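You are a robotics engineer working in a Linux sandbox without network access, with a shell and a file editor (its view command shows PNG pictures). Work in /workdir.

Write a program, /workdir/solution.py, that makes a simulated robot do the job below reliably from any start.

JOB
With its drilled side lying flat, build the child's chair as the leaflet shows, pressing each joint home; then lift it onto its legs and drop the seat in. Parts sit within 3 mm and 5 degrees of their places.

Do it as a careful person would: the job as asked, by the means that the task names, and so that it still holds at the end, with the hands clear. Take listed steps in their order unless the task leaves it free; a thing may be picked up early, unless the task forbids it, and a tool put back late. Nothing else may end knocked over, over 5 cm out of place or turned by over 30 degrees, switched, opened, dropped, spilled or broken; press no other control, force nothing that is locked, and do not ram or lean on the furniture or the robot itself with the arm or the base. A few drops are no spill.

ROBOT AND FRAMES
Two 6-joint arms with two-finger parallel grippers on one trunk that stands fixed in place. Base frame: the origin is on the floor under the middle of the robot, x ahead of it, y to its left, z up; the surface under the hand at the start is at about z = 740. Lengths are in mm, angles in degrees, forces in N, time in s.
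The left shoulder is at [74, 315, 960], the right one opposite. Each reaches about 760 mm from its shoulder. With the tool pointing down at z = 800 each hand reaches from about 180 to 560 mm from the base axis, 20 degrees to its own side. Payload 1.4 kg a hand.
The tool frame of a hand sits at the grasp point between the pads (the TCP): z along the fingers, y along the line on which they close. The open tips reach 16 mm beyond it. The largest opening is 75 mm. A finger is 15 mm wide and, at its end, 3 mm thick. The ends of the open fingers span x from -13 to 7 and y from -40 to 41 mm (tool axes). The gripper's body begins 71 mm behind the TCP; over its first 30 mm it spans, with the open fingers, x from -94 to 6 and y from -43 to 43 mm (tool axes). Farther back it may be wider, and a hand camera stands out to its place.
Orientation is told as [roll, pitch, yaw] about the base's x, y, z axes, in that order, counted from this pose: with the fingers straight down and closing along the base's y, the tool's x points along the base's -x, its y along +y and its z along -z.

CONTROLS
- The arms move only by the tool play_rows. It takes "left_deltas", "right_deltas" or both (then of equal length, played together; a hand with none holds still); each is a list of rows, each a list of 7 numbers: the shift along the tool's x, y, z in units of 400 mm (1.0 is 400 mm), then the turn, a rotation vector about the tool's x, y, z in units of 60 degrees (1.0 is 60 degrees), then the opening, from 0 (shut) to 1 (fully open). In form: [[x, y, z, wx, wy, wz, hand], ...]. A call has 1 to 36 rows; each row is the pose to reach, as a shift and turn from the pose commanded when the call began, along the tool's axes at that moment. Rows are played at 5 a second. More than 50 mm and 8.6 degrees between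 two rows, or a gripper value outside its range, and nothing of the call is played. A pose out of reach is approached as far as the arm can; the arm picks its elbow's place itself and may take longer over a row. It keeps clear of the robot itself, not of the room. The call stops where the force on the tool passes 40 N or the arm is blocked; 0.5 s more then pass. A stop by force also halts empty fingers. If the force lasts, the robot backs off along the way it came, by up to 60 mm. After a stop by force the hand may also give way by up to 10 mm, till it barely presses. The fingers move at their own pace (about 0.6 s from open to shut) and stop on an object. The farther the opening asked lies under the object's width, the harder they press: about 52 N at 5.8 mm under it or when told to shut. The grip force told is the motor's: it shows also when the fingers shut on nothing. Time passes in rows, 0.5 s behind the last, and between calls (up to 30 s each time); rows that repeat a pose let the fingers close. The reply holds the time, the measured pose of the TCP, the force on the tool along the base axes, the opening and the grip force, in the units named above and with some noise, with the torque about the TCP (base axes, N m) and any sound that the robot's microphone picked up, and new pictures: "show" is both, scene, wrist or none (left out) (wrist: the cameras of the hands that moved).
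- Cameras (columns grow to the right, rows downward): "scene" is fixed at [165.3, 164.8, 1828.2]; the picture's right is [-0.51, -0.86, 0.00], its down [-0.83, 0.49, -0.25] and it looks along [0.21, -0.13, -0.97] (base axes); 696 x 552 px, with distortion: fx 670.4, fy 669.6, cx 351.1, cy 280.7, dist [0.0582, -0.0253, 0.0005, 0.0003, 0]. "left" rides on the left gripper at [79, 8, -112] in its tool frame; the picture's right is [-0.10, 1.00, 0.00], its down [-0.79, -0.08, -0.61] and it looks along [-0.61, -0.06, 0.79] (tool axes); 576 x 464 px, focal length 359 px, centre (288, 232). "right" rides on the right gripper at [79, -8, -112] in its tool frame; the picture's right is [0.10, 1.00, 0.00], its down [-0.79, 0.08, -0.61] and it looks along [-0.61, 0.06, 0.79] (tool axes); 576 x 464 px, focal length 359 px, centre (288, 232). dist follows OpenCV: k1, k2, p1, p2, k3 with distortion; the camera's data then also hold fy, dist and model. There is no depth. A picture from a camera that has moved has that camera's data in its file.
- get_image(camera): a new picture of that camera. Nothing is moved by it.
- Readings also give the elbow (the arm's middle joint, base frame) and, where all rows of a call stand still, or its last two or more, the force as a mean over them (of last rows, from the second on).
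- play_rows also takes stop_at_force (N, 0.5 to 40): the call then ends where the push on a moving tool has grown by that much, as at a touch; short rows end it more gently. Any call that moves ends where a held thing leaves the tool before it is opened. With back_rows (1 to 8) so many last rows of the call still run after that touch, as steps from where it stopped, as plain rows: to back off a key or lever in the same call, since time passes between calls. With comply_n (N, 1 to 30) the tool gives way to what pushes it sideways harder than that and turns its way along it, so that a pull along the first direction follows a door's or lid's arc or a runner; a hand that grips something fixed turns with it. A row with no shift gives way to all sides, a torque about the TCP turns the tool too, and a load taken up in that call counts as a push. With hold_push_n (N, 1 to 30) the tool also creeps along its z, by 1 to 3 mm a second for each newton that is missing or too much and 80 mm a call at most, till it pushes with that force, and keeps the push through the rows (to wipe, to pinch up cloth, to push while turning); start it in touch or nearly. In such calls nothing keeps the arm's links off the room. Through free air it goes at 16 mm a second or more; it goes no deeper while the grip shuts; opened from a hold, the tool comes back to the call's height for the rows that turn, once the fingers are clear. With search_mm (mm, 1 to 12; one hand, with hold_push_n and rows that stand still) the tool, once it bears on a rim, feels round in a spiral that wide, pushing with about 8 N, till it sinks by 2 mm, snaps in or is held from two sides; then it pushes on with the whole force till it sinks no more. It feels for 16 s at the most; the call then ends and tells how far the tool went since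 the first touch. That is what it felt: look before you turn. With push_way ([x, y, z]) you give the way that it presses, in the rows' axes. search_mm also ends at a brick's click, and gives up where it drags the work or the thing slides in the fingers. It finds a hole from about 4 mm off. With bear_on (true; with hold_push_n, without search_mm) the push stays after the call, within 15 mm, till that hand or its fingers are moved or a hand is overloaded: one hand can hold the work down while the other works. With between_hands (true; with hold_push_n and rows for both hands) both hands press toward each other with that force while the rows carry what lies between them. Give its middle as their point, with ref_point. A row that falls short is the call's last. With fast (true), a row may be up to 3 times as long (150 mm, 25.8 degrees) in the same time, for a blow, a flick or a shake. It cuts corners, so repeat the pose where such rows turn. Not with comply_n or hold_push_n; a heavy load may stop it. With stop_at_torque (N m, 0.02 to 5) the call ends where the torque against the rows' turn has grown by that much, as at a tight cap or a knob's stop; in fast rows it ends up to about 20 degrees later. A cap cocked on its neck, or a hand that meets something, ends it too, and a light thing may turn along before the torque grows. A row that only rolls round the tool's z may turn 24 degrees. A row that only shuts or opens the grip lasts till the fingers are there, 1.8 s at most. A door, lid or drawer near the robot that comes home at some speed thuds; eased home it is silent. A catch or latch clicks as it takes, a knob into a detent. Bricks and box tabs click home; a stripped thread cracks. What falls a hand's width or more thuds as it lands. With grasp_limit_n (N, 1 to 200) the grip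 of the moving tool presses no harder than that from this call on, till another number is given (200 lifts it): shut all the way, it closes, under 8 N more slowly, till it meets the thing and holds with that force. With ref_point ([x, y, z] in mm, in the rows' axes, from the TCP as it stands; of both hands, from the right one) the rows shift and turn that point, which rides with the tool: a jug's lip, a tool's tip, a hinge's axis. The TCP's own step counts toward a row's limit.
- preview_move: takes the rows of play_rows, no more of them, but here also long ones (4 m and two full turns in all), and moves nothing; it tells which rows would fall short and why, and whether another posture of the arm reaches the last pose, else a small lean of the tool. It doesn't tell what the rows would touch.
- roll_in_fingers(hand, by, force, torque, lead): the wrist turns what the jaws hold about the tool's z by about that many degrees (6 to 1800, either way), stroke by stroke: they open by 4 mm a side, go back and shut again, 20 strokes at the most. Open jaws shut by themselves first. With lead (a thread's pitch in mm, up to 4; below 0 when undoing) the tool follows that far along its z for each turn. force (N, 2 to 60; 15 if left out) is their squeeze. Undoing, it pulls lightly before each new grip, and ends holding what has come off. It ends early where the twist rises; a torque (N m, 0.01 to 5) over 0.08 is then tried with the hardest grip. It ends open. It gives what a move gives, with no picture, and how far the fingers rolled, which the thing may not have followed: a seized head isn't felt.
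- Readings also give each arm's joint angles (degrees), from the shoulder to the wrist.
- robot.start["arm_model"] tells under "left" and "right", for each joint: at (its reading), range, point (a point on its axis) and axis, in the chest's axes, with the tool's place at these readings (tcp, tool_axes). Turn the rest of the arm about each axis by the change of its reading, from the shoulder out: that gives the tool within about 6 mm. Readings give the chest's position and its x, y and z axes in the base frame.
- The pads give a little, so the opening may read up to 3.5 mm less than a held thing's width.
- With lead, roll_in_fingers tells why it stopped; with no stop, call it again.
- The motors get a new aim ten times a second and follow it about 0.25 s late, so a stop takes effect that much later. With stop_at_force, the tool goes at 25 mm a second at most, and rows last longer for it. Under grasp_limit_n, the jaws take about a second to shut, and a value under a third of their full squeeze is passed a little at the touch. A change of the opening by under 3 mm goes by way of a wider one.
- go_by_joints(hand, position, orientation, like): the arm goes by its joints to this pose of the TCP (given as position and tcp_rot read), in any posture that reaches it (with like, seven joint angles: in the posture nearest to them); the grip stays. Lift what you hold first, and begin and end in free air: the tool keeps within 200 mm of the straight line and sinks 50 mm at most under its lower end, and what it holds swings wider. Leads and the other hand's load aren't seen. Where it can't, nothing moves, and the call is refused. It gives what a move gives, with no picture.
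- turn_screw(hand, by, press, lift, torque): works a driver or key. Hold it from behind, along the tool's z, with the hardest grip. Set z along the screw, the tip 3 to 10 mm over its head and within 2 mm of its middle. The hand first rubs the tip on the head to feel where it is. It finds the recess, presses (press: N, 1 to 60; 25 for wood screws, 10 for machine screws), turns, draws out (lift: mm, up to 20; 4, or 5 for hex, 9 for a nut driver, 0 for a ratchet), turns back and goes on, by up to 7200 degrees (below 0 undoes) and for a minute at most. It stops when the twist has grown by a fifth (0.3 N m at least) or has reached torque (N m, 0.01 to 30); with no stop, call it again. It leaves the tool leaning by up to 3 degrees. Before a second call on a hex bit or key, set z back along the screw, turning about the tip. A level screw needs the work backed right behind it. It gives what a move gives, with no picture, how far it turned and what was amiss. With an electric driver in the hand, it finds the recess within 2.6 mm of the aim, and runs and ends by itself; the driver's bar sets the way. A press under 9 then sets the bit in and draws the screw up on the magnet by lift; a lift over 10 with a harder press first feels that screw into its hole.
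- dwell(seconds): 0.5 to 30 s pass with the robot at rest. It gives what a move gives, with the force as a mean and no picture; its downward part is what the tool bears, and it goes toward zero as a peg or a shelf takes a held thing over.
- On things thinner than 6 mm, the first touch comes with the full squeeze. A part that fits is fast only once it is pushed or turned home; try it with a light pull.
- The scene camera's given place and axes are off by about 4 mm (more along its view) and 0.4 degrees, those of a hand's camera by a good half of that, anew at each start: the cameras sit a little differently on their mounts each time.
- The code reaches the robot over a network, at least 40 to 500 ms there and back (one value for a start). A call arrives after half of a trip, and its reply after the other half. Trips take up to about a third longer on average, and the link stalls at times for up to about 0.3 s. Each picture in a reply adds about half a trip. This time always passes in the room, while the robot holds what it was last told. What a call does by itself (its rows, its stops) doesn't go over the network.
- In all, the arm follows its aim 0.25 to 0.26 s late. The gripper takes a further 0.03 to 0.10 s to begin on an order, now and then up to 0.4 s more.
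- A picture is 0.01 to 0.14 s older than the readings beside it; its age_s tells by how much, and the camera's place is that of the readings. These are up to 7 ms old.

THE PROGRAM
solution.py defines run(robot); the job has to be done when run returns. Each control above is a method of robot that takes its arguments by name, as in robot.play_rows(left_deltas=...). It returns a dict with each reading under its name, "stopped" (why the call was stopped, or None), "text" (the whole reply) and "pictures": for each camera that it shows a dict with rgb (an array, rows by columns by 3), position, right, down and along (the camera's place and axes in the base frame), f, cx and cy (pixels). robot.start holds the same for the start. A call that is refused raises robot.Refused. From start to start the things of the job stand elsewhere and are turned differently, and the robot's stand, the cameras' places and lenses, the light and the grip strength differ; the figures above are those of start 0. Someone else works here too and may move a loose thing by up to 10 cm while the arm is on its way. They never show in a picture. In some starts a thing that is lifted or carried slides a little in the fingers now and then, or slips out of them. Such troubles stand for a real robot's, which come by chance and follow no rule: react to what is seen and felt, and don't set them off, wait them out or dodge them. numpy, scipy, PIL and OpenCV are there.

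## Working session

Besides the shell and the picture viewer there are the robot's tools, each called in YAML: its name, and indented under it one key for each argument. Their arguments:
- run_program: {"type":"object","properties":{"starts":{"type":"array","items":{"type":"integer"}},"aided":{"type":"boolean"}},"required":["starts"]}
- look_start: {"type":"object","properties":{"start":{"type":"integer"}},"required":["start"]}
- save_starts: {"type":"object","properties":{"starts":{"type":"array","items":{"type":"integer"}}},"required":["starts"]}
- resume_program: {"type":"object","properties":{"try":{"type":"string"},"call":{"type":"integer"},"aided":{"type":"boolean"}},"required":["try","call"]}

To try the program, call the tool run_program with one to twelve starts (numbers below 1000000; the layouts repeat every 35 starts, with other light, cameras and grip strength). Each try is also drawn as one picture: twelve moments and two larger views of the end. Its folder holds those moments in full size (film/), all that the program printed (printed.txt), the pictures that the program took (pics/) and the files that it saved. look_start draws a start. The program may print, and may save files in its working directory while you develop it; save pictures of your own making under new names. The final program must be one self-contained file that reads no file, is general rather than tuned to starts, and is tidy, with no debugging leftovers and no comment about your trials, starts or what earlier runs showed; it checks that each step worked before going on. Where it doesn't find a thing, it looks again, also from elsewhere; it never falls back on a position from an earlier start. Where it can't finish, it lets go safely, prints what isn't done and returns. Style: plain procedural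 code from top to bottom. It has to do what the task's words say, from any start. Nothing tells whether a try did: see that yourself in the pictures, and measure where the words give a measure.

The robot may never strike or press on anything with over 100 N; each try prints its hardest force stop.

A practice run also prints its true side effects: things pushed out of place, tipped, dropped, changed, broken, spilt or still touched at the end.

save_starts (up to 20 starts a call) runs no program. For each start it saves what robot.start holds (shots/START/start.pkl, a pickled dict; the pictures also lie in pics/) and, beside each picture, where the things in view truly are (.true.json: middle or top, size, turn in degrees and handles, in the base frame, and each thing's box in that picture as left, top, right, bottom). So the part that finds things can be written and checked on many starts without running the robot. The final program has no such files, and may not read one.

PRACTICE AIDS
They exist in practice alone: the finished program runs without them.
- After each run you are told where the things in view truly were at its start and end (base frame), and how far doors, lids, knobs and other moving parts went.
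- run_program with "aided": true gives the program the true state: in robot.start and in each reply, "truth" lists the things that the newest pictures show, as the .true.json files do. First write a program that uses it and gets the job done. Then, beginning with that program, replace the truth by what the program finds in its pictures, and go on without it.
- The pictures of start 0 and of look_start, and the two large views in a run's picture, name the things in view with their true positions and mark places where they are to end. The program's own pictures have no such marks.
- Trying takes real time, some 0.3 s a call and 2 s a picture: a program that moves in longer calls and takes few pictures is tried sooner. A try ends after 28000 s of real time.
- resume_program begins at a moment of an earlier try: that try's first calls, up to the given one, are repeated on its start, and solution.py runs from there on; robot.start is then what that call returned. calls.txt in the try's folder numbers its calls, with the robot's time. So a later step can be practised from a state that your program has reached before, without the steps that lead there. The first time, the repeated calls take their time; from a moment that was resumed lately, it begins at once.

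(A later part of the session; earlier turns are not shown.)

View /workdir/v/m.png

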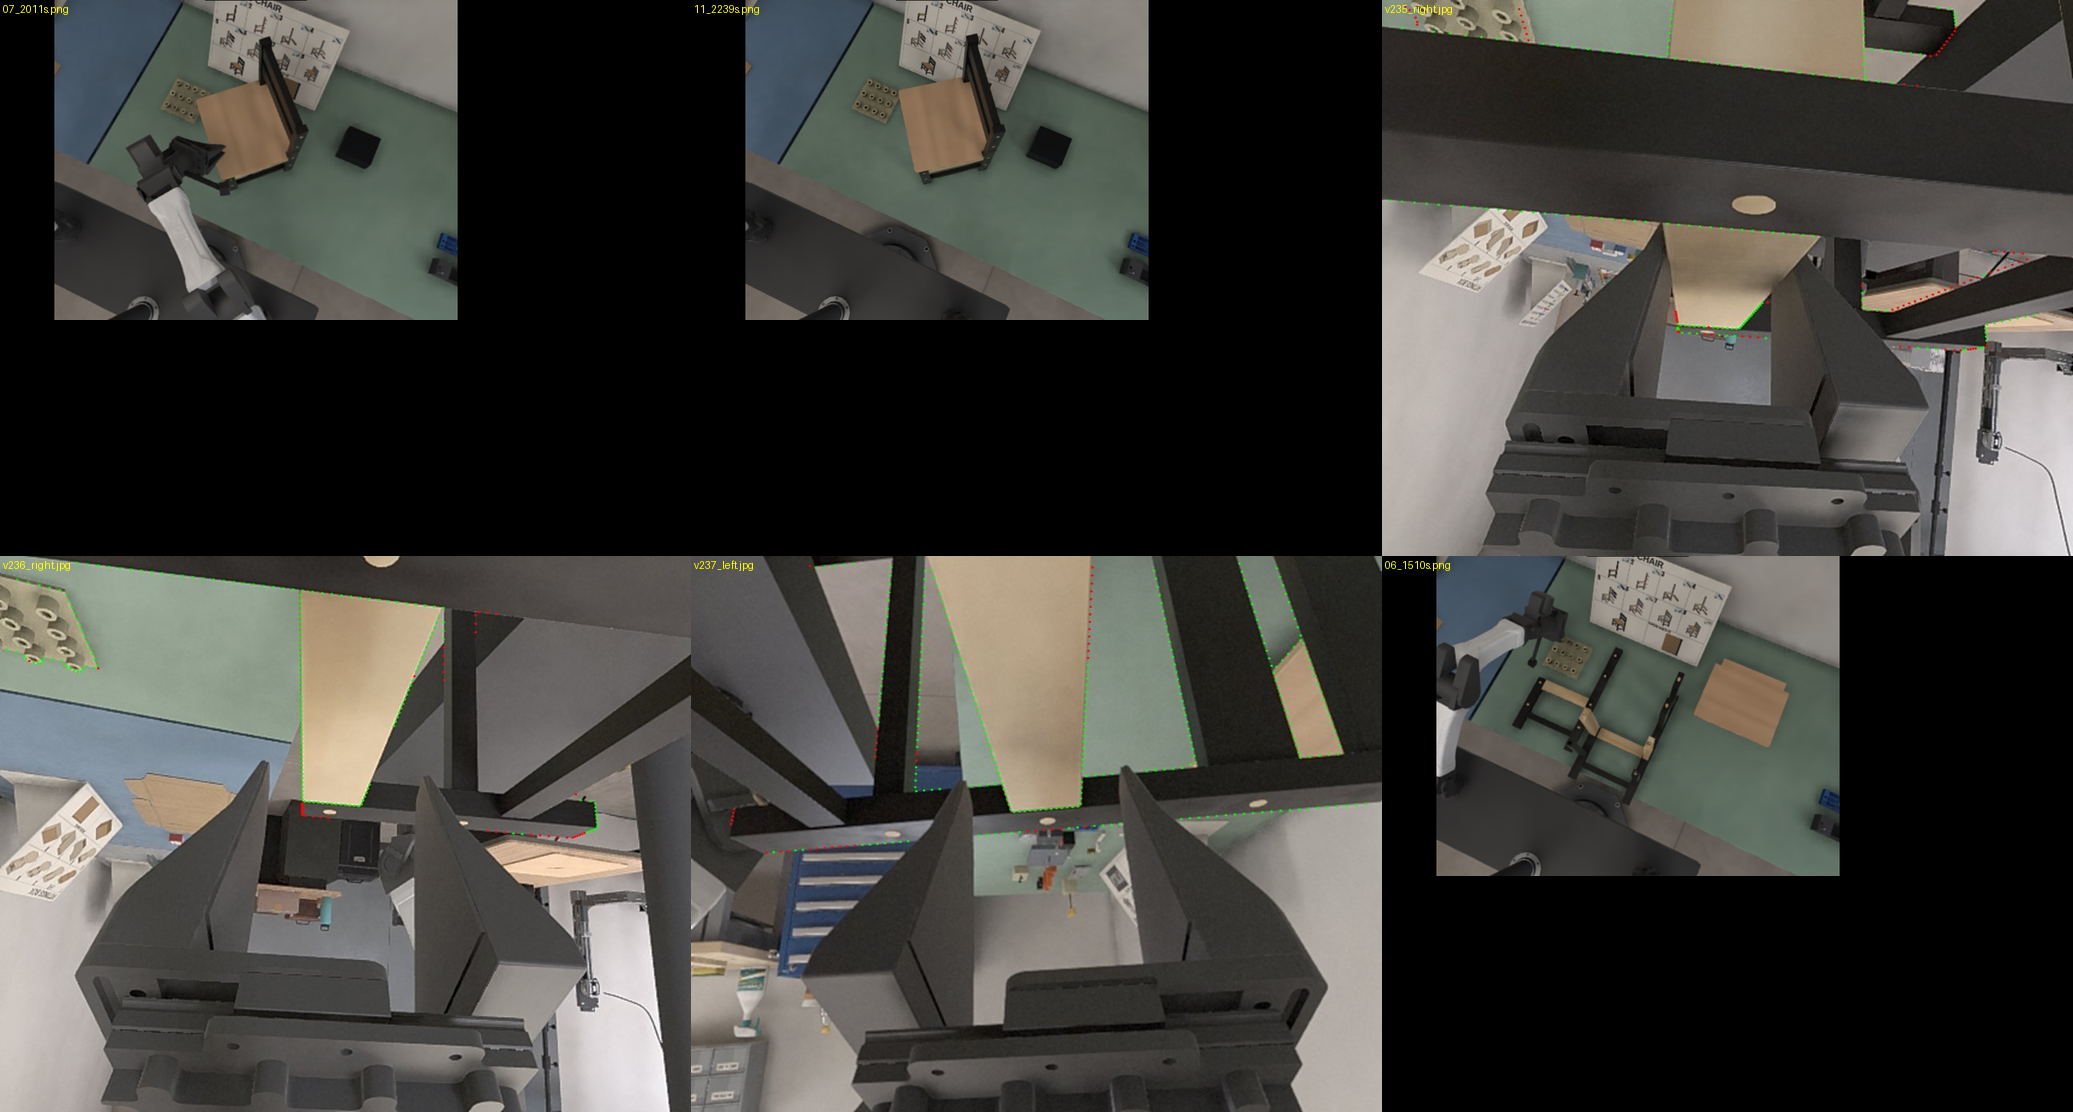

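```bash
cd /workdir; wc -l src/*.py; cat dev/mk.sh dev/final.sh; grep -n "TRUNK" src/*.py
```

```text
   140 src/a_geometry.py
   105 src/b_arm.py
   173 src/c_belief.py
   280 src/d_vision.py
   147 src/d_zfind.py
   297 src/e_motion.py
   240 src/f_look.py
   373 src/g_handle.py
   550 src/h_build.py
   102 src/i_run.py
  2407 total
#!/bin/bash
# usage: mk.sh experiment.py
cd /workdir; (echo 'import os; os.environ["OMP_NUM_THREADS"]=os.environ["OPENBLAS_NUM_THREADS"]="1"'; cat src/[a-y]_*.py dev/trace.py dev/$1; cat <<'F'

def run(robot):
    import traceback
    t0=_time.time()
    try: main(Logged(robot))
    except Exception: note(traceback.format_exc()); print(traceback.format_exc()[-500:])
    finally:
        note('wall',_time.time()-t0,'cpu',_time.process_time()); checkpoint('end'); _pk.dump((robot.start,DEV['log']),open('log.pkl','wb'))
F
) > solution.py; python3 -m py_compile solution.py
#!/bin/bash
cd /workdir; cat src/[a-y]_*.py | grep -v '#DEV' > /tmp/final.py && python3 - <<'F'
import re
s=open('/tmp/final.py').read().rstrip()+'\n'
open('/workdir/solution.py','w').write(s)
F
python3 -m py_compile solution.py && ! grep -n -E "note\(|checkpoint|truth|DEV" solution.py; wc solution.py
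src/b_arm.py:25:TRUNK = [box((-80, 160), 450, (825, 872)), box((-90, 14), 55, (872, 1700))]
src/c_belief.py:157:    put("trunk", np.eye(4), np.zeros(6), solids=TRUNK)
src/d_vision.py:41:    robot = present_arm("left") + present_arm("right") + [(np.eye(4), TRUNK)]
```

```bash
cd /workdir; cat src/b_arm.py src/c_belief.py
```

```text
# ---------------------------------------------------------------- the arms

SIDE = {"left": 1, "right": -1}
PARTNER = {"left": "right", "right": "left"}
AXES = (2, 1, 1, 1, 0, 2)
LOW = np.array([-148, -88, 22, -88, -88, -118]) * DEG
HIGH = np.array([148, 118, 175, 88, 88, 118]) * DEG
STIFFNESS = np.array([80, 80, 80, 10, 10, 10]) * 1000.0
MOST_GIVE = np.array([9.5, 9.5, 9.5, 11.8, 11.8, 11.8]) * DEG
MOST_LAG = np.array([70, 14.5 * DEG])
TCP = np.array([44, 0, 166.3])
MASSES = ((1, 1.3, (0, 0, 132)), (2, 0.9, (-55, 0, 122)), (3, 0.45, (-30, 0, 55)),
          (4, 0.35, (0, 0, 10)), (5, 0.6, (10, 0, 75)))
LINKS = {1: [box(36, 36, (0, 230)), box(45, 48, (215, 305))],
         2: [box((-95, -25), 36, (-30, 280))],
         3: [box((-72, 32), 34, (-32, 42)), box((-102, 32), 32, (42, 106))],
         6: [box((-76, -12), 32, (-196, -101)), box((-94, 6), 48, (-101, -69)), box((-16, 100), 14, (-132, -114)),
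             box((70, 104), 24, (-138, -104))]}
FINGERS = {s: [solid([(x, s * y, z) for x, z, thick in ((7, 16, 2.5), (-4, 16, 2.5), (7, -15, 7.5), (-30, -15, 7.5))
                      for y in (0, thick)], OTHER),
               solid([(x, s * y, z) for x, z, thick in ((7, -15, 7.5), (-30, -15, 7.5), (7, -53, 24), (-66, -53, 24),
                                                        (7, -69, 24), (-80, -69, 24)) for y in (0, thick)], OTHER)]
           for s in (-1, 1)}
FINGERS[-1].append(box((-10, 8), (0, 38), (-76, -63)))
TRUNK = [box((-80, 160), 450, (825, 872)), box((-90, 14), 55, (872, 1700))]


def shoulder(hand):
    return np.array([60.0, 300 * SIDE[hand], 960])


def fingers(T, gap):
    return [(T @ shift(0, s * gap / 2, 0), FINGERS[s]) for s in (-1, 1)]


def chain(hand, q):
    """The frames of the six links and of the tool."""
    frames = [pose(rot(2, q[0]), shoulder(hand))]
    for k, offset in enumerate(((20, 0, 0), (0, 0, 264), (-60, 0, 245), (0, 0, 74), (0, 0, 0)), 1):
        frames.append(frames[-1] @ pose(rot(AXES[k], q[k]), offset))
    return frames + [frames[-1] @ shift(*TCP)]


def forward(hand, q):
    return chain(hand, q)[6]


def inverse(hand, T):
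    """Joint angles for a tool pose; a pose too far away gives a stretched elbow."""
    w = T[:3, 3] - T[:3, :3] @ TCP - shoulder(hand)
    swing = np.arctan2(w[1], w[0])
    M = rot(2, -swing) @ T[:3, :3]
    pitch = np.arctan2(M[0, 2], M[2, 2]) % (2 * np.pi)
    r, h = np.hypot(w[0], w[1]) - 20 - 74 * np.sin(pitch), w[2] - 74 * np.cos(pitch)
    fore = np.hypot(60, 245)
    bend = np.arccos(np.clip((r * r + h * h - 264 ** 2 - fore ** 2) / (2 * 264 * fore), -1, 1))
    upper = np.arctan2(r, h) - np.arctan2(fore * np.sin(bend), 264 + fore * np.cos(bend))
    elbow = bend + np.arctan2(60, 245)
    return np.array([swing, upper, elbow, pitch - upper - elbow,
                     -np.arcsin(np.clip(M[1, 2], -1, 1)), np.arctan2(M[1, 0], M[1, 1])])


def leeway(q):
    """How far the joint nearest to its end is from it."""
    return min((q - LOW).min(), (HIGH - q).min())


def screws(frames):
    """The small motion about the base's origin that each joint makes, as columns."""
    frames = np.array(frames[:6])
    axes, points = frames[np.arange(6), :3, AXES].T, frames[:, :3, 3].T
    return np.vstack([points[[1, 2, 0]] * axes[[2, 0, 1]] - points[[2, 0, 1]] * axes[[1, 2, 0]], axes])


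def torques(frames, point, force):
    return screws(frames).T @ np.r_[force, np.cross(point, force)]


def error_terms(hand, q, slack):
    """The true joint angles are the readings plus these terms times an arm's unknowns:
    offset, sag, backlash, scale error and a remainder that changes from move to move."""
    frames = chain(hand, q)
    motions, weight = screws(frames), np.zeros(6)
    for k, kg, centre in MASSES:
        x, y, _ = apply(frames[k], centre)
        weight[:k + 1] += kg * 0.00981 * np.dot((-1, -y, x), motions[2:5, :k + 1])
    return np.tile(np.eye(6), 5) * np.concatenate([np.ones(6), weight, np.clip(slack + weight / 0.05, -1, 1), q, np.ones(6)])


def camera_mount(hand):
    s = SIDE[hand]
    axes = [[-0.0975 * s, 0.9952, 0], [-0.7869, -0.0771 * s, -0.6123], [-0.6094, -0.0597 * s, 0.7906]]
    return pose(Rotation.from_matrix(np.transpose(axes)).as_matrix(), (79.1, 7.8 * s, -111.5))


def tool_pose(point, yaw, lean, roll=0.0):
    """Lean 0 points the fingers down, a quarter turn points them level along yaw."""
    return pose(rot(2, yaw) @ rot(1, np.pi - lean) @ rot(2, roll), point)


def bearing(hand, point):
    d = point - shoulder(hand)
    return np.arctan2(d[1], d[0])


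# ---------------------------------------------------------------- what is known

THINGS = {}
ARMS = {}
LENSES = {}
BELIEF = {"mean": np.zeros(0), "cov": np.zeros((0, 0))}
NO_BURDEN = (np.zeros(3), 0.0)
WOBBLE = np.array([0.06, 0.04, 0.05, 0.12, 0.1, 0.1]) * DEG


def spread(mm, degrees):
    return np.r_[np.broadcast_to(mm, 3), np.broadcast_to(degrees, 3) * DEG]


def lying(mm, degrees):
    return spread((mm, mm, 0.1), (0.03, 0.03, degrees))


def add_unknowns(sigma):
    n = len(BELIEF["mean"])
    BELIEF["mean"] = np.pad(BELIEF["mean"], (0, len(sigma)))
    BELIEF["cov"] = np.pad(BELIEF["cov"], (0, len(sigma)))
    BELIEF["cov"][n:, n:] = np.diag(np.square(sigma))
    return slice(n, n + len(sigma))


def true_joints(hand, q, slack=0.0):
    return q + error_terms(hand, q, slack) @ BELIEF["mean"][ARMS[hand]["at"]]


def where(name):
    """The pose in the base frame of a thing, a hand or a camera."""
    if name is None:
        return np.eye(4)
    if name in ARMS:
        arm = ARMS[name]
        return where(name + " base") @ forward(name, arm["q"] + arm["terms"] @ BELIEF["mean"][arm["at"]])
    thing = THINGS[name]
    return where(thing["parent"]) @ thing["T"] @ twist(BELIEF["mean"][thing["at"]])


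def sensitivity(name):
    """How a pose moves, about the base's origin, with each unknown."""
    if name is None:
        return np.zeros((6, len(BELIEF["mean"])))
    if name in ARMS:
        arm = ARMS[name]
        J = sensitivity(name + " base")
        frames = chain(name, arm["q"] + arm["terms"] @ BELIEF["mean"][arm["at"]])
        J[:, arm["at"]] += adjoint(where(name + " base")) @ screws(frames) @ arm["terms"]
        return J
    J = sensitivity(THINGS[name]["parent"])
    J[:, THINGS[name]["at"]] += adjoint(where(name))
    return J


def loosen(name, sigma, frame=None):
    """Allows for an unknown motion of a thing, along and about the axes of a frame."""
    T, at = where(name), THINGS[name]["at"]
    A = adjoint(inv(T) @ (shift(*T[:3, 3]) if frame is None else frame)) * sigma
    BELIEF["cov"][at, at] += A @ A.T


def put(name, T, sigma, parent=None, solids=()):
    """Enters a thing at a pose relative to its parent, forgetting where it was."""
    if name not in THINGS:
        THINGS[name] = {"at": add_unknowns(np.zeros(6)), "solids": solids}
    at = THINGS[name]["at"]
    THINGS[name].update(T=T, parent=parent, lost=False, suspect=False)
    BELIEF["mean"][at] = BELIEF["cov"][at] = BELIEF["cov"][:, at] = 0
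    loosen(name, sigma)


def attach(name, parent):
    """From now on the thing moves with this parent."""
    T, thing = where(name), THINGS[name]
    A = adjoint(inv(T)) @ (sensitivity(name) - sensitivity(parent))
    BELIEF["cov"][thing["at"]] = A @ BELIEF["cov"]
    BELIEF["cov"][:, thing["at"]] = BELIEF["cov"] @ A.T
    thing.update(T=inv(where(parent)) @ T, parent=parent)


def relabel(name, S):
    """Turns the frame of a symmetric thing within the thing."""
    A, at = adjoint(inv(S)), THINGS[name]["at"]
    BELIEF["cov"][at] = A @ BELIEF["cov"][at]
    BELIEF["cov"][:, at] = BELIEF["cov"][:, at] @ A.T
    THINGS[name]["T"] = THINGS[name]["T"] @ S


def doubt(name, other, point):
    """The standard deviations of a point of one thing relative to another, along the base's axes."""
    J = (adjoint(shift(*-point)) @ (sensitivity(name) - sensitivity(other)))[:3]
    return np.sqrt(np.abs(np.diag(J @ BELIEF["cov"] @ J.T)))


def rides_on(name, carrier):
    while name in THINGS and name != carrier:
        name = THINGS[name]["parent"]
    return name == carrier


def is_dowel(name):
    return THINGS[name]["solids"] is DOWEL


def bodies():
    return [name for name, thing in THINGS.items() if thing["solids"] and not thing["lost"]]


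def parts_known():
    return [name for name in bodies() if THINGS[name]["solids"][0]["colour"] != OTHER]


def arm_shapes(hand, q, gap):
    """The (pose, solids) pairs of an arm at these true joint angles; the gripper's body comes first."""
    base = where(hand + " base")
    frames = [base @ T for T in chain(hand, q)]
    return [(frames[k], LINKS[k]) for k in (6, 3, 2, 1)] + fingers(frames[6], gap)


def present_arm(hand):
    arm = ARMS[hand]
    return arm_shapes(hand, arm["q"] + arm["terms"] @ BELIEF["mean"][arm["at"]], arm["gap"])


def joints_for(hand, T):
    """The joint readings at which the tool truly has this pose."""
    q = inverse(hand, inv(where(hand + " base")) @ T)
    return 2 * q - true_joints(hand, q)


def read_pose(reply, hand):
    R = Rotation.from_euler("xyz", reply[hand + "_tcp_rot"], degrees=True).as_matrix()
    return pose(R @ rot(1, np.pi), reply[hand + "_position"])


def take_readings(reply):
    for hand, arm in ARMS.items():
        q = inverse(hand, read_pose(reply, hand))
        moved = q - arm["q"]
        keep = np.exp(-np.abs(moved).max() / (15 * DEG)) * (0.8 if np.abs(moved).max() > 0.3 * DEG else 0.97)
        last = slice(arm["at"].stop - 6, arm["at"].stop)
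        BELIEF["mean"][last] *= keep
        BELIEF["cov"][last] *= keep
        BELIEF["cov"][:, last] *= keep
        BELIEF["cov"][last, last] += np.diag(WOBBLE ** 2) * (1 - keep ** 2)
        slack = np.clip(arm["slack"] - moved / (0.13 * DEG), -1, 1)
        arm.update(q=q, slack=slack, terms=error_terms(hand, q, slack), gap=reply[hand + "_finger_gap"],
                   force=np.array(reply.get(hand + "_mean force", reply[hand + "_force"])))


def begin_belief(start):
    scene = start["pictures"]["scene"]
    axes = Rotation.from_matrix(np.transpose([scene["right"], scene["down"], scene["along"]])).as_matrix()
    put("scene camera", pose(axes, scene["position"]), spread(5, 0.4))
    put("trunk", np.eye(4), np.zeros(6), solids=TRUNK)
    for hand in SIDE:
        q = inverse(hand, read_pose(start, hand))
        sigma = np.r_[1, 1, 1, 2.5, 2.5, 2.5, 0, 0.06, 0.06, 0.4, 0.4, 0.4, [0.08] * 6, [0.25] * 6] * DEG
        at = add_unknowns(np.r_[sigma, WOBBLE])
        BELIEF["mean"][at][12:18] = np.array([0.13, 0, 0, 0.1, 0.05, 0.05]) * DEG
        ARMS[hand] = {"at": at, "q": q, "aim": q, "slack": np.zeros(6), "bias": np.zeros(6), "opening": 75.0,
                      "holds": None, "adrift": False, "burden": NO_BURDEN}
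        put(hand + " base", np.eye(4), np.zeros(6))
        loosen(hand + " base", spread(6, (0.5, 0.5, 0.1)), shift(*shoulder(hand)))
    take_readings(start)
    for hand in SIDE:
        put(hand + " camera", camera_mount(hand), spread(2.3, 0.15), hand)
    for camera in ("scene", "left", "right"):
        LENSES[camera] = {"at": add_unknowns([0.002, 0.4, 0.3]), "mat": None}
```

```bash
cd /workdir; cat src/e_motion.py
```

```text
# ---------------------------------------------------------------- keeping clear

REST = {hand: np.array([60 * s, -25, 85, 70, 0, 0]) * DEG for hand, s in SIDE.items()}
LEVERS = np.array([550, 550, 450, 300, 250, 170])


def placed(shapes):
    """Solids with their poses and bounding boxes, ready for collision tests."""
    pairs = [(T, s) for T, solids in shapes for s in solids]
    corners = [apply(T, s["corners"]) for T, s in pairs]
    return pairs, np.array([c.min(0) for c in corners]).reshape(-1, 3), np.array([c.max(0) for c in corners]).reshape(-1, 3)


def gap_between(these, those, enough):
    """The least distance between two sets of placed solids, if it is under enough."""
    least = enough
    boxes = np.maximum(these[1][:, None] - those[2], those[1] - these[2][:, None]).max(2)
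    for i, j in np.argwhere(boxes < enough):
        if boxes[i, j] < least and least > 0:
            (A, a), (B, b) = these[0][i], those[0][j]
            for M, points, planes in ((inv(B) @ A, a["points"], b["planes"]), (inv(A) @ B, b["points"], a["planes"])):
                planes = planes @ M
                least = min(least, (planes[:, :3] @ points.T + planes[:, 3:]).max(0).min())
    return least


def obstacles(hand, ignore="", parked=False, more=()):
    """All that an arm has to keep clear of, with the other arm as it stands or as it is parked."""
    shapes = [(where(n), THINGS[n]["solids"]) for n in bodies() if not rides_on(n, ignore) and not rides_on(n, hand)]
    other = PARTNER[hand]
    return placed(shapes + list(more) + (arm_shapes(other, REST[other], 0) if parked else present_arm(other)))


def cargo(carrier):
    """What rides on a hand or a part, the part included, in the carrier's frame."""
    back = inv(where(carrier))
    return [(back @ where(n), THINGS[n]["solids"]) for n in bodies() if rides_on(n, carrier)]


def clearance(hand, q, around, enough, load=(), opening=None):
    """How far the arm at these readings, with its load, stays from the obstacles and the table.
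    The fingers and the load may come nearer than the rest, so they count as farther off."""
    if leeway(q) < 0 or np.linalg.norm(forward(hand, q)[:3, 3] - shoulder(hand)) < 180:
        return -1.0
    shapes = arm_shapes(hand, true_joints(hand, q), ARMS[hand]["gap"] if opening is None else opening)
    carried = [(shapes[0][0] @ T, solids) for T, solids in load]
    least = gap_between(placed(carried), placed(shapes[1:4]), enough) if carried else enough
    for mine, grace in ((placed(shapes[:4]), 0), (placed(shapes[4:] + carried), 7)):
        least = grace + gap_between(mine, around, min(least - grace, mine[1][:, 2].min() - TABLE))
        if least <= grace:
            return -1.0
    return least


def sag(hand, q, point, weight):
    """How far the soft joints give under a weight at a point of the tool's frame."""
    frames = chain(hand, q)
    return torques(frames, apply(frames[6], point), -UP * weight) / STIFFNESS


def overload(hand, q, point, weight):
    """Over 1 where a weight holds the tool so far below its aim that no call may end there."""
    if weight < 4:
        return 0
    return (apart(forward(hand, q), forward(hand, q - sag(hand, q, point, weight))) / MOST_LAG).max()


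def wrench(hand, q, point, weight):
    """The torque, in N mm, with which a weight tries to turn between the pads."""
    return abs(np.cross(point, forward(hand, q)[2, :3])[1]) * weight if weight > 2 else 0


def sweep(a, b):
    """About how far the hand moves between two sets of joint angles."""
    return np.linalg.norm((b - a) * LEVERS, axis=-1)


def joint_line(a, b, step):
    return np.linspace(a, b, int(sweep(a, b) / step) + 2)


def connect(start, goal, free, hints, rounds):
    """Grows random trees of free joint angles from both ends till they meet. Gives the way, or None."""
    trees = [[[start]], [[goal]]]

    def grow(tree, target):
        way = tree[np.argmin(sweep(np.array([way[-1] for way in tree]), target))]
        for q in joint_line(way[-1], target, 20)[1:]:
            if not free(q):
                return way, False
            way = way + [q]
            tree.append(way)
        return way, True

    for k in range(rounds):
        mine, other = trees[k % 2], trees[1 - k % 2]
        target = mine[RANDOM.integers(len(mine))][-1] + RANDOM.normal(size=6) * RANDOM.choice((25, 80, 200)) / LEVERS
        size = len(mine)
        way, _ = grow(mine, np.clip(hints[k] if k < len(hints) else target, LOW + DEG, HIGH - DEG))
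        if len(mine) > size:
            back, met = grow(other, way[-1])
            if met:
                return (way + back[-2::-1])[::1 - 2 * (k % 2)]
    return None


def find_way(hand, start, goal, around, load, burden, opening):
    """Joint angles to pass through, so that an arm and its load get to the goal without touching; or None."""
    ends = [(q, clearance(hand, q, around, 30, load, opening)) for q in (start, goal)]
    if ends[1][1] < 0:
        return None
    most_wrench = max(100, wrench(hand, start, *burden), wrench(hand, goal, *burden)) + 50

    def free(q):
        need = min([margin] + [room - 2 + margin / 200 * sweep(q, end) for end, room in ends])
        return (wrench(hand, q, *burden) < most_wrench and overload(hand, q, *burden) < 1.4
                and (need <= 0 or clearance(hand, q, around, max(need, 8), load, opening) >= need))

    hints = [inverse(hand, shift(0, 0, height) @ forward(hand, q)) for height in (50, 120, 220) for q in (start, goal)]
    for margin, rounds in ((28, 250), (20, 500), (14, 1500)):
        way = connect(start, goal, free, [goal, start] + hints + [REST[hand]] * 2, rounds)
        if way:
            corners = [0]
            while corners[-1] < len(way) - 1:
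                i = corners[-1]
                leaps = np.unique(np.geomspace(1, len(way) - 1 - i, 9).round().astype(int))[::-1]
                corners.append(next(i + n for n in leaps if n == 1 or all(map(free, RANDOM.permutation(joint_line(way[i], way[i + n], 20))))))
            return [way[i] for i in corners[1:]]
    return None


def route(hand, goal):
    arm = ARMS[hand]
    way = find_way(hand, np.clip(arm["q"], LOW, HIGH), goal, obstacles(hand), cargo(hand), arm["burden"], max(arm["gap"], arm["opening"]))
    if way is None:
        raise Mishap(f"the {hand} arm finds no free way")
    return way


# ---------------------------------------------------------------- moving

TREMOR = np.array([0.35, 0.75, -0.8, 0.55, -0.5, 0.55]) * DEG
SETTLING_ROWS = 5
HEARD = {"snap": False, "pop": False}


def rows_along(hand, way, pace):
    """Joint aims along a way, at most pace mm apart at the tool, setting off and arriving gently."""
    fine = np.vstack([joint_line(a, b, 20) for a, b in zip(way, way[1:])])
    poses = [forward(hand, q) for q in fine]
    steps = [max(d, a / DEG * 5.8) for d, a in map(apart, poses, poses[1:])]
    gone = np.r_[0, np.cumsum(np.maximum(steps, np.abs(np.diff(fine, axis=0)).max(1) / DEG * 5))]
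    n = int(gone[-1] / pace + min(2.5, gone[-1] / 8)) + 1
    speed = np.minimum(np.minimum(np.arange(n), np.arange(n)[::-1]) + 0.6, 2.5)
    return np.array([np.interp(np.cumsum(speed) / speed.sum() * gone[-1], gone, joint) for joint in fine.T]).T


def play(robot, aims, show="none", **options):
    """Plays joint aims for one hand or both. Gives the last reply; its "short" tells whether it ended early."""
    longest = max(len(rows) for rows in aims.values())
    for first in range(0, longest, 36):
        deltas = {}
        for hand, rows in aims.items():
            arm = ARMS[hand]
            part = [rows[min(k, len(rows) - 1)] for k in range(first, min(first + 36, longest))]
            back = inv(forward(hand, arm["aim"]))
            deltas[hand + "_deltas"] = [(untwist(back @ forward(hand, q)) / spread(400, 60)).tolist() + [arm["opening"] / 75]
                                        for q in part]
            arm["aim"] = part[-1]
        reply = robot.play_rows(show=show if first + 36 >= longest else "none", **deltas, **options)
        take_readings(reply)
        for sound in HEARD:
            HEARD[sound] |= sound in reply["text"]
        reply["short"] = bool(reply["stopped"]) or "out of reach" in reply["text"]
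        if reply["short"]:
            for hand in aims:
                ARMS[hand].update(aim=ARMS[hand]["q"] - sag(hand, ARMS[hand]["q"], *ARMS[hand]["burden"]), adrift=True)
            break
    return reply


def aim_at(hand, q):
    """The aim at which the joints come to rest at these readings, under the hand's burden."""
    return np.clip(q + ARMS[hand]["bias"] - sag(hand, q, *ARMS[hand]["burden"]), LOW + np.array([1, 1, -6, 1, 1, 1]) * DEG, HIGH - DEG)


def has_lost(hand):
    arm = ARMS[hand]
    return arm["holds"] and arm["gap"] < arm["width"] - 3


def feel_hold(hand):
    if has_lost(hand):
        raise Mishap(f"{ARMS[hand]['holds']} has slipped out of the fingers")


def reset_aim(robot, hand):
    """Rows count from the commanded pose, which a stop leaves uncertain; this commands it outright."""
    arm = ARMS[hand]
    T = forward(hand, arm["aim"])
    angles = Rotation.from_matrix(T[:3, :3] @ rot(1, -np.pi)).as_euler("xyz", degrees=True)
    with contextlib.suppress(robot.Refused):
        reply = robot.go_by_joints(hand=hand, position=T[:3, 3].tolist(), orientation=angles.tolist())
        take_readings(reply)
        arm["adrift"] = bool(reply["stopped"])


def in_calls(hand, rows):
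    """Cuts aims into calls that end where the load does not overtax the arm, hurrying through where it does."""
    burden = ARMS[hand]["burden"]
    easy = np.array([k + 1 for k, q in enumerate(rows) if overload(hand, q + sag(hand, q, *burden), *burden) < 0.95] + [len(rows)])
    first = 0
    while first < len(rows):
        last = max(easy[easy > first][0], max(easy[easy <= first + 36], default=0))
        places = np.linspace(first - 1, last - 1, min(last - first, 36) + 1)[1:]
        yield np.array([np.interp(places, np.arange(len(rows)), joint) for joint in np.transpose(rows)]).T
        first = last


def travel(robot, hand, goal, show="none"):
    for _ in range(3):
        if ARMS[hand]["adrift"]:
            reset_aim(robot, hand)
        way, rows = [ARMS[hand]["q"]] + route(hand, goal), [ARMS[hand]["aim"]]
        pace = 38 / (1 + ARMS[hand]["burden"][1] / 5) if ARMS[hand]["holds"] else 44
        for a, b in zip(way, way[1:]):
            rows.extend(rows_along(hand, rows[-1:] + [aim_at(hand, q) for q in joint_line(a, b, 80)[1:]], pace))
        calls = list(in_calls(hand, rows[1:] + rows[-1:] * SETTLING_ROWS * (show != "none")))
        for call in calls:
            reply = play(robot, {hand: call}, show if call is calls[-1] else "none")
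            if reply["short"]:
                break
        else:
            return reply
        feel_hold(hand)
    raise Mishap(f"the {hand} arm is held up on its way")


def park(robot, hand):
    if np.abs(ARMS[hand]["q"] - REST[hand]).max() > 5 * DEG:
        travel(robot, hand, REST[hand])


def straight(hand, T, pace):
    """Aims that take the tool straight to a pose, by about pace mm a row."""
    A = forward(hand, ARMS[hand]["aim"])
    v = untwist(inv(A) @ forward(hand, aim_at(hand, joints_for(hand, T))))
    n = int((np.linalg.norm(v[:3]) + 200 * np.linalg.norm(v[3:])) / pace) + 2
    return [inverse(hand, A @ twist(v * k / n)) for k in range(1, n + 1)]


def trembling(rows):
    """Adds a dying tremor, which works the joints loose from their friction."""
    sizes = [1.3] * len(rows) + [1.2, 1.1, 1.0, 0.8, 0]
    rows = rows + rows[-1:] * 5
    return [q + TREMOR * size * (-1) ** (len(rows) - k) for k, (q, size) in enumerate(zip(rows, sizes))]


def glide(robot, hand, T, show="none", pace=14):
    rows = straight(hand, T, pace)
    return play(robot, {hand: rows + rows[-1:] * (show != "none")}, show)


def ease(robot, hand, T, show="none", learn=0.0, pace=7):
    """Goes straight and exactly to a pose. In free air it may learn from how far off the joints end."""
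    goal, learn = joints_for(hand, T), learn * min(1, 0.35 + ARMS[hand]["burden"][1] / 3)
    reply = play(robot, {hand: trembling(straight(hand, T, pace))}, show)
    if not reply["short"]:
        ARMS[hand]["bias"] = np.clip(ARMS[hand]["bias"] + learn * (goal - ARMS[hand]["q"]), -5 * DEG, 5 * DEG)
    note('ease', hand, where(hand)[:3, 3] - T[:3, 3], (ARMS[hand]['q'] - goal) / DEG, 'bias', ARMS[hand]['bias'] / DEG, 'F', ARMS[hand]['force'])  #DEV
    return reply


def stir(robot, hand, T, point, radius):
    """Bears down lightly through a point of the load and feels round a pose in a widening spiral."""
    give = sag(hand, ARMS[hand]["q"], apply(inv(where(hand)), point), 1.8)
    poses = [shift(*rot(2, 0.8 * k)[:, 0] * radius * min(k / 22, (27 - k) / 5)) @ T for k in range(28)]
    play(robot, {hand: trembling(straight(hand, T, 7) + [aim_at(hand, joints_for(hand, P)) + give for P in poses])})


def set_jaws(robot, hand, opening):
    ARMS[hand]["opening"] = min(opening, 75)
    return play(robot, {hand: [ARMS[hand]["aim"]] * 2})


def press(robot, hand, point, force):
    """Presses straight down through a point that the hand or its load already touches, and lets up again."""
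    arm = ARMS[hand]
    rest, give = arm["aim"], sag(hand, arm["q"], apply(inv(where(hand)), point), force)
    rows = list(rows_along(hand, [rest, rest + give / max(1, np.abs(give / MOST_GIVE).max())], 25))
    play(robot, {hand: rows + rows[-1:] * 5})
    felt = arm["force"][2]
    note('press', force, arm['force'], where(hand)[:3, 3])  #DEV
    play(robot, {hand: rows_along(hand, [arm["aim"], rest], 30)})
    return felt
```

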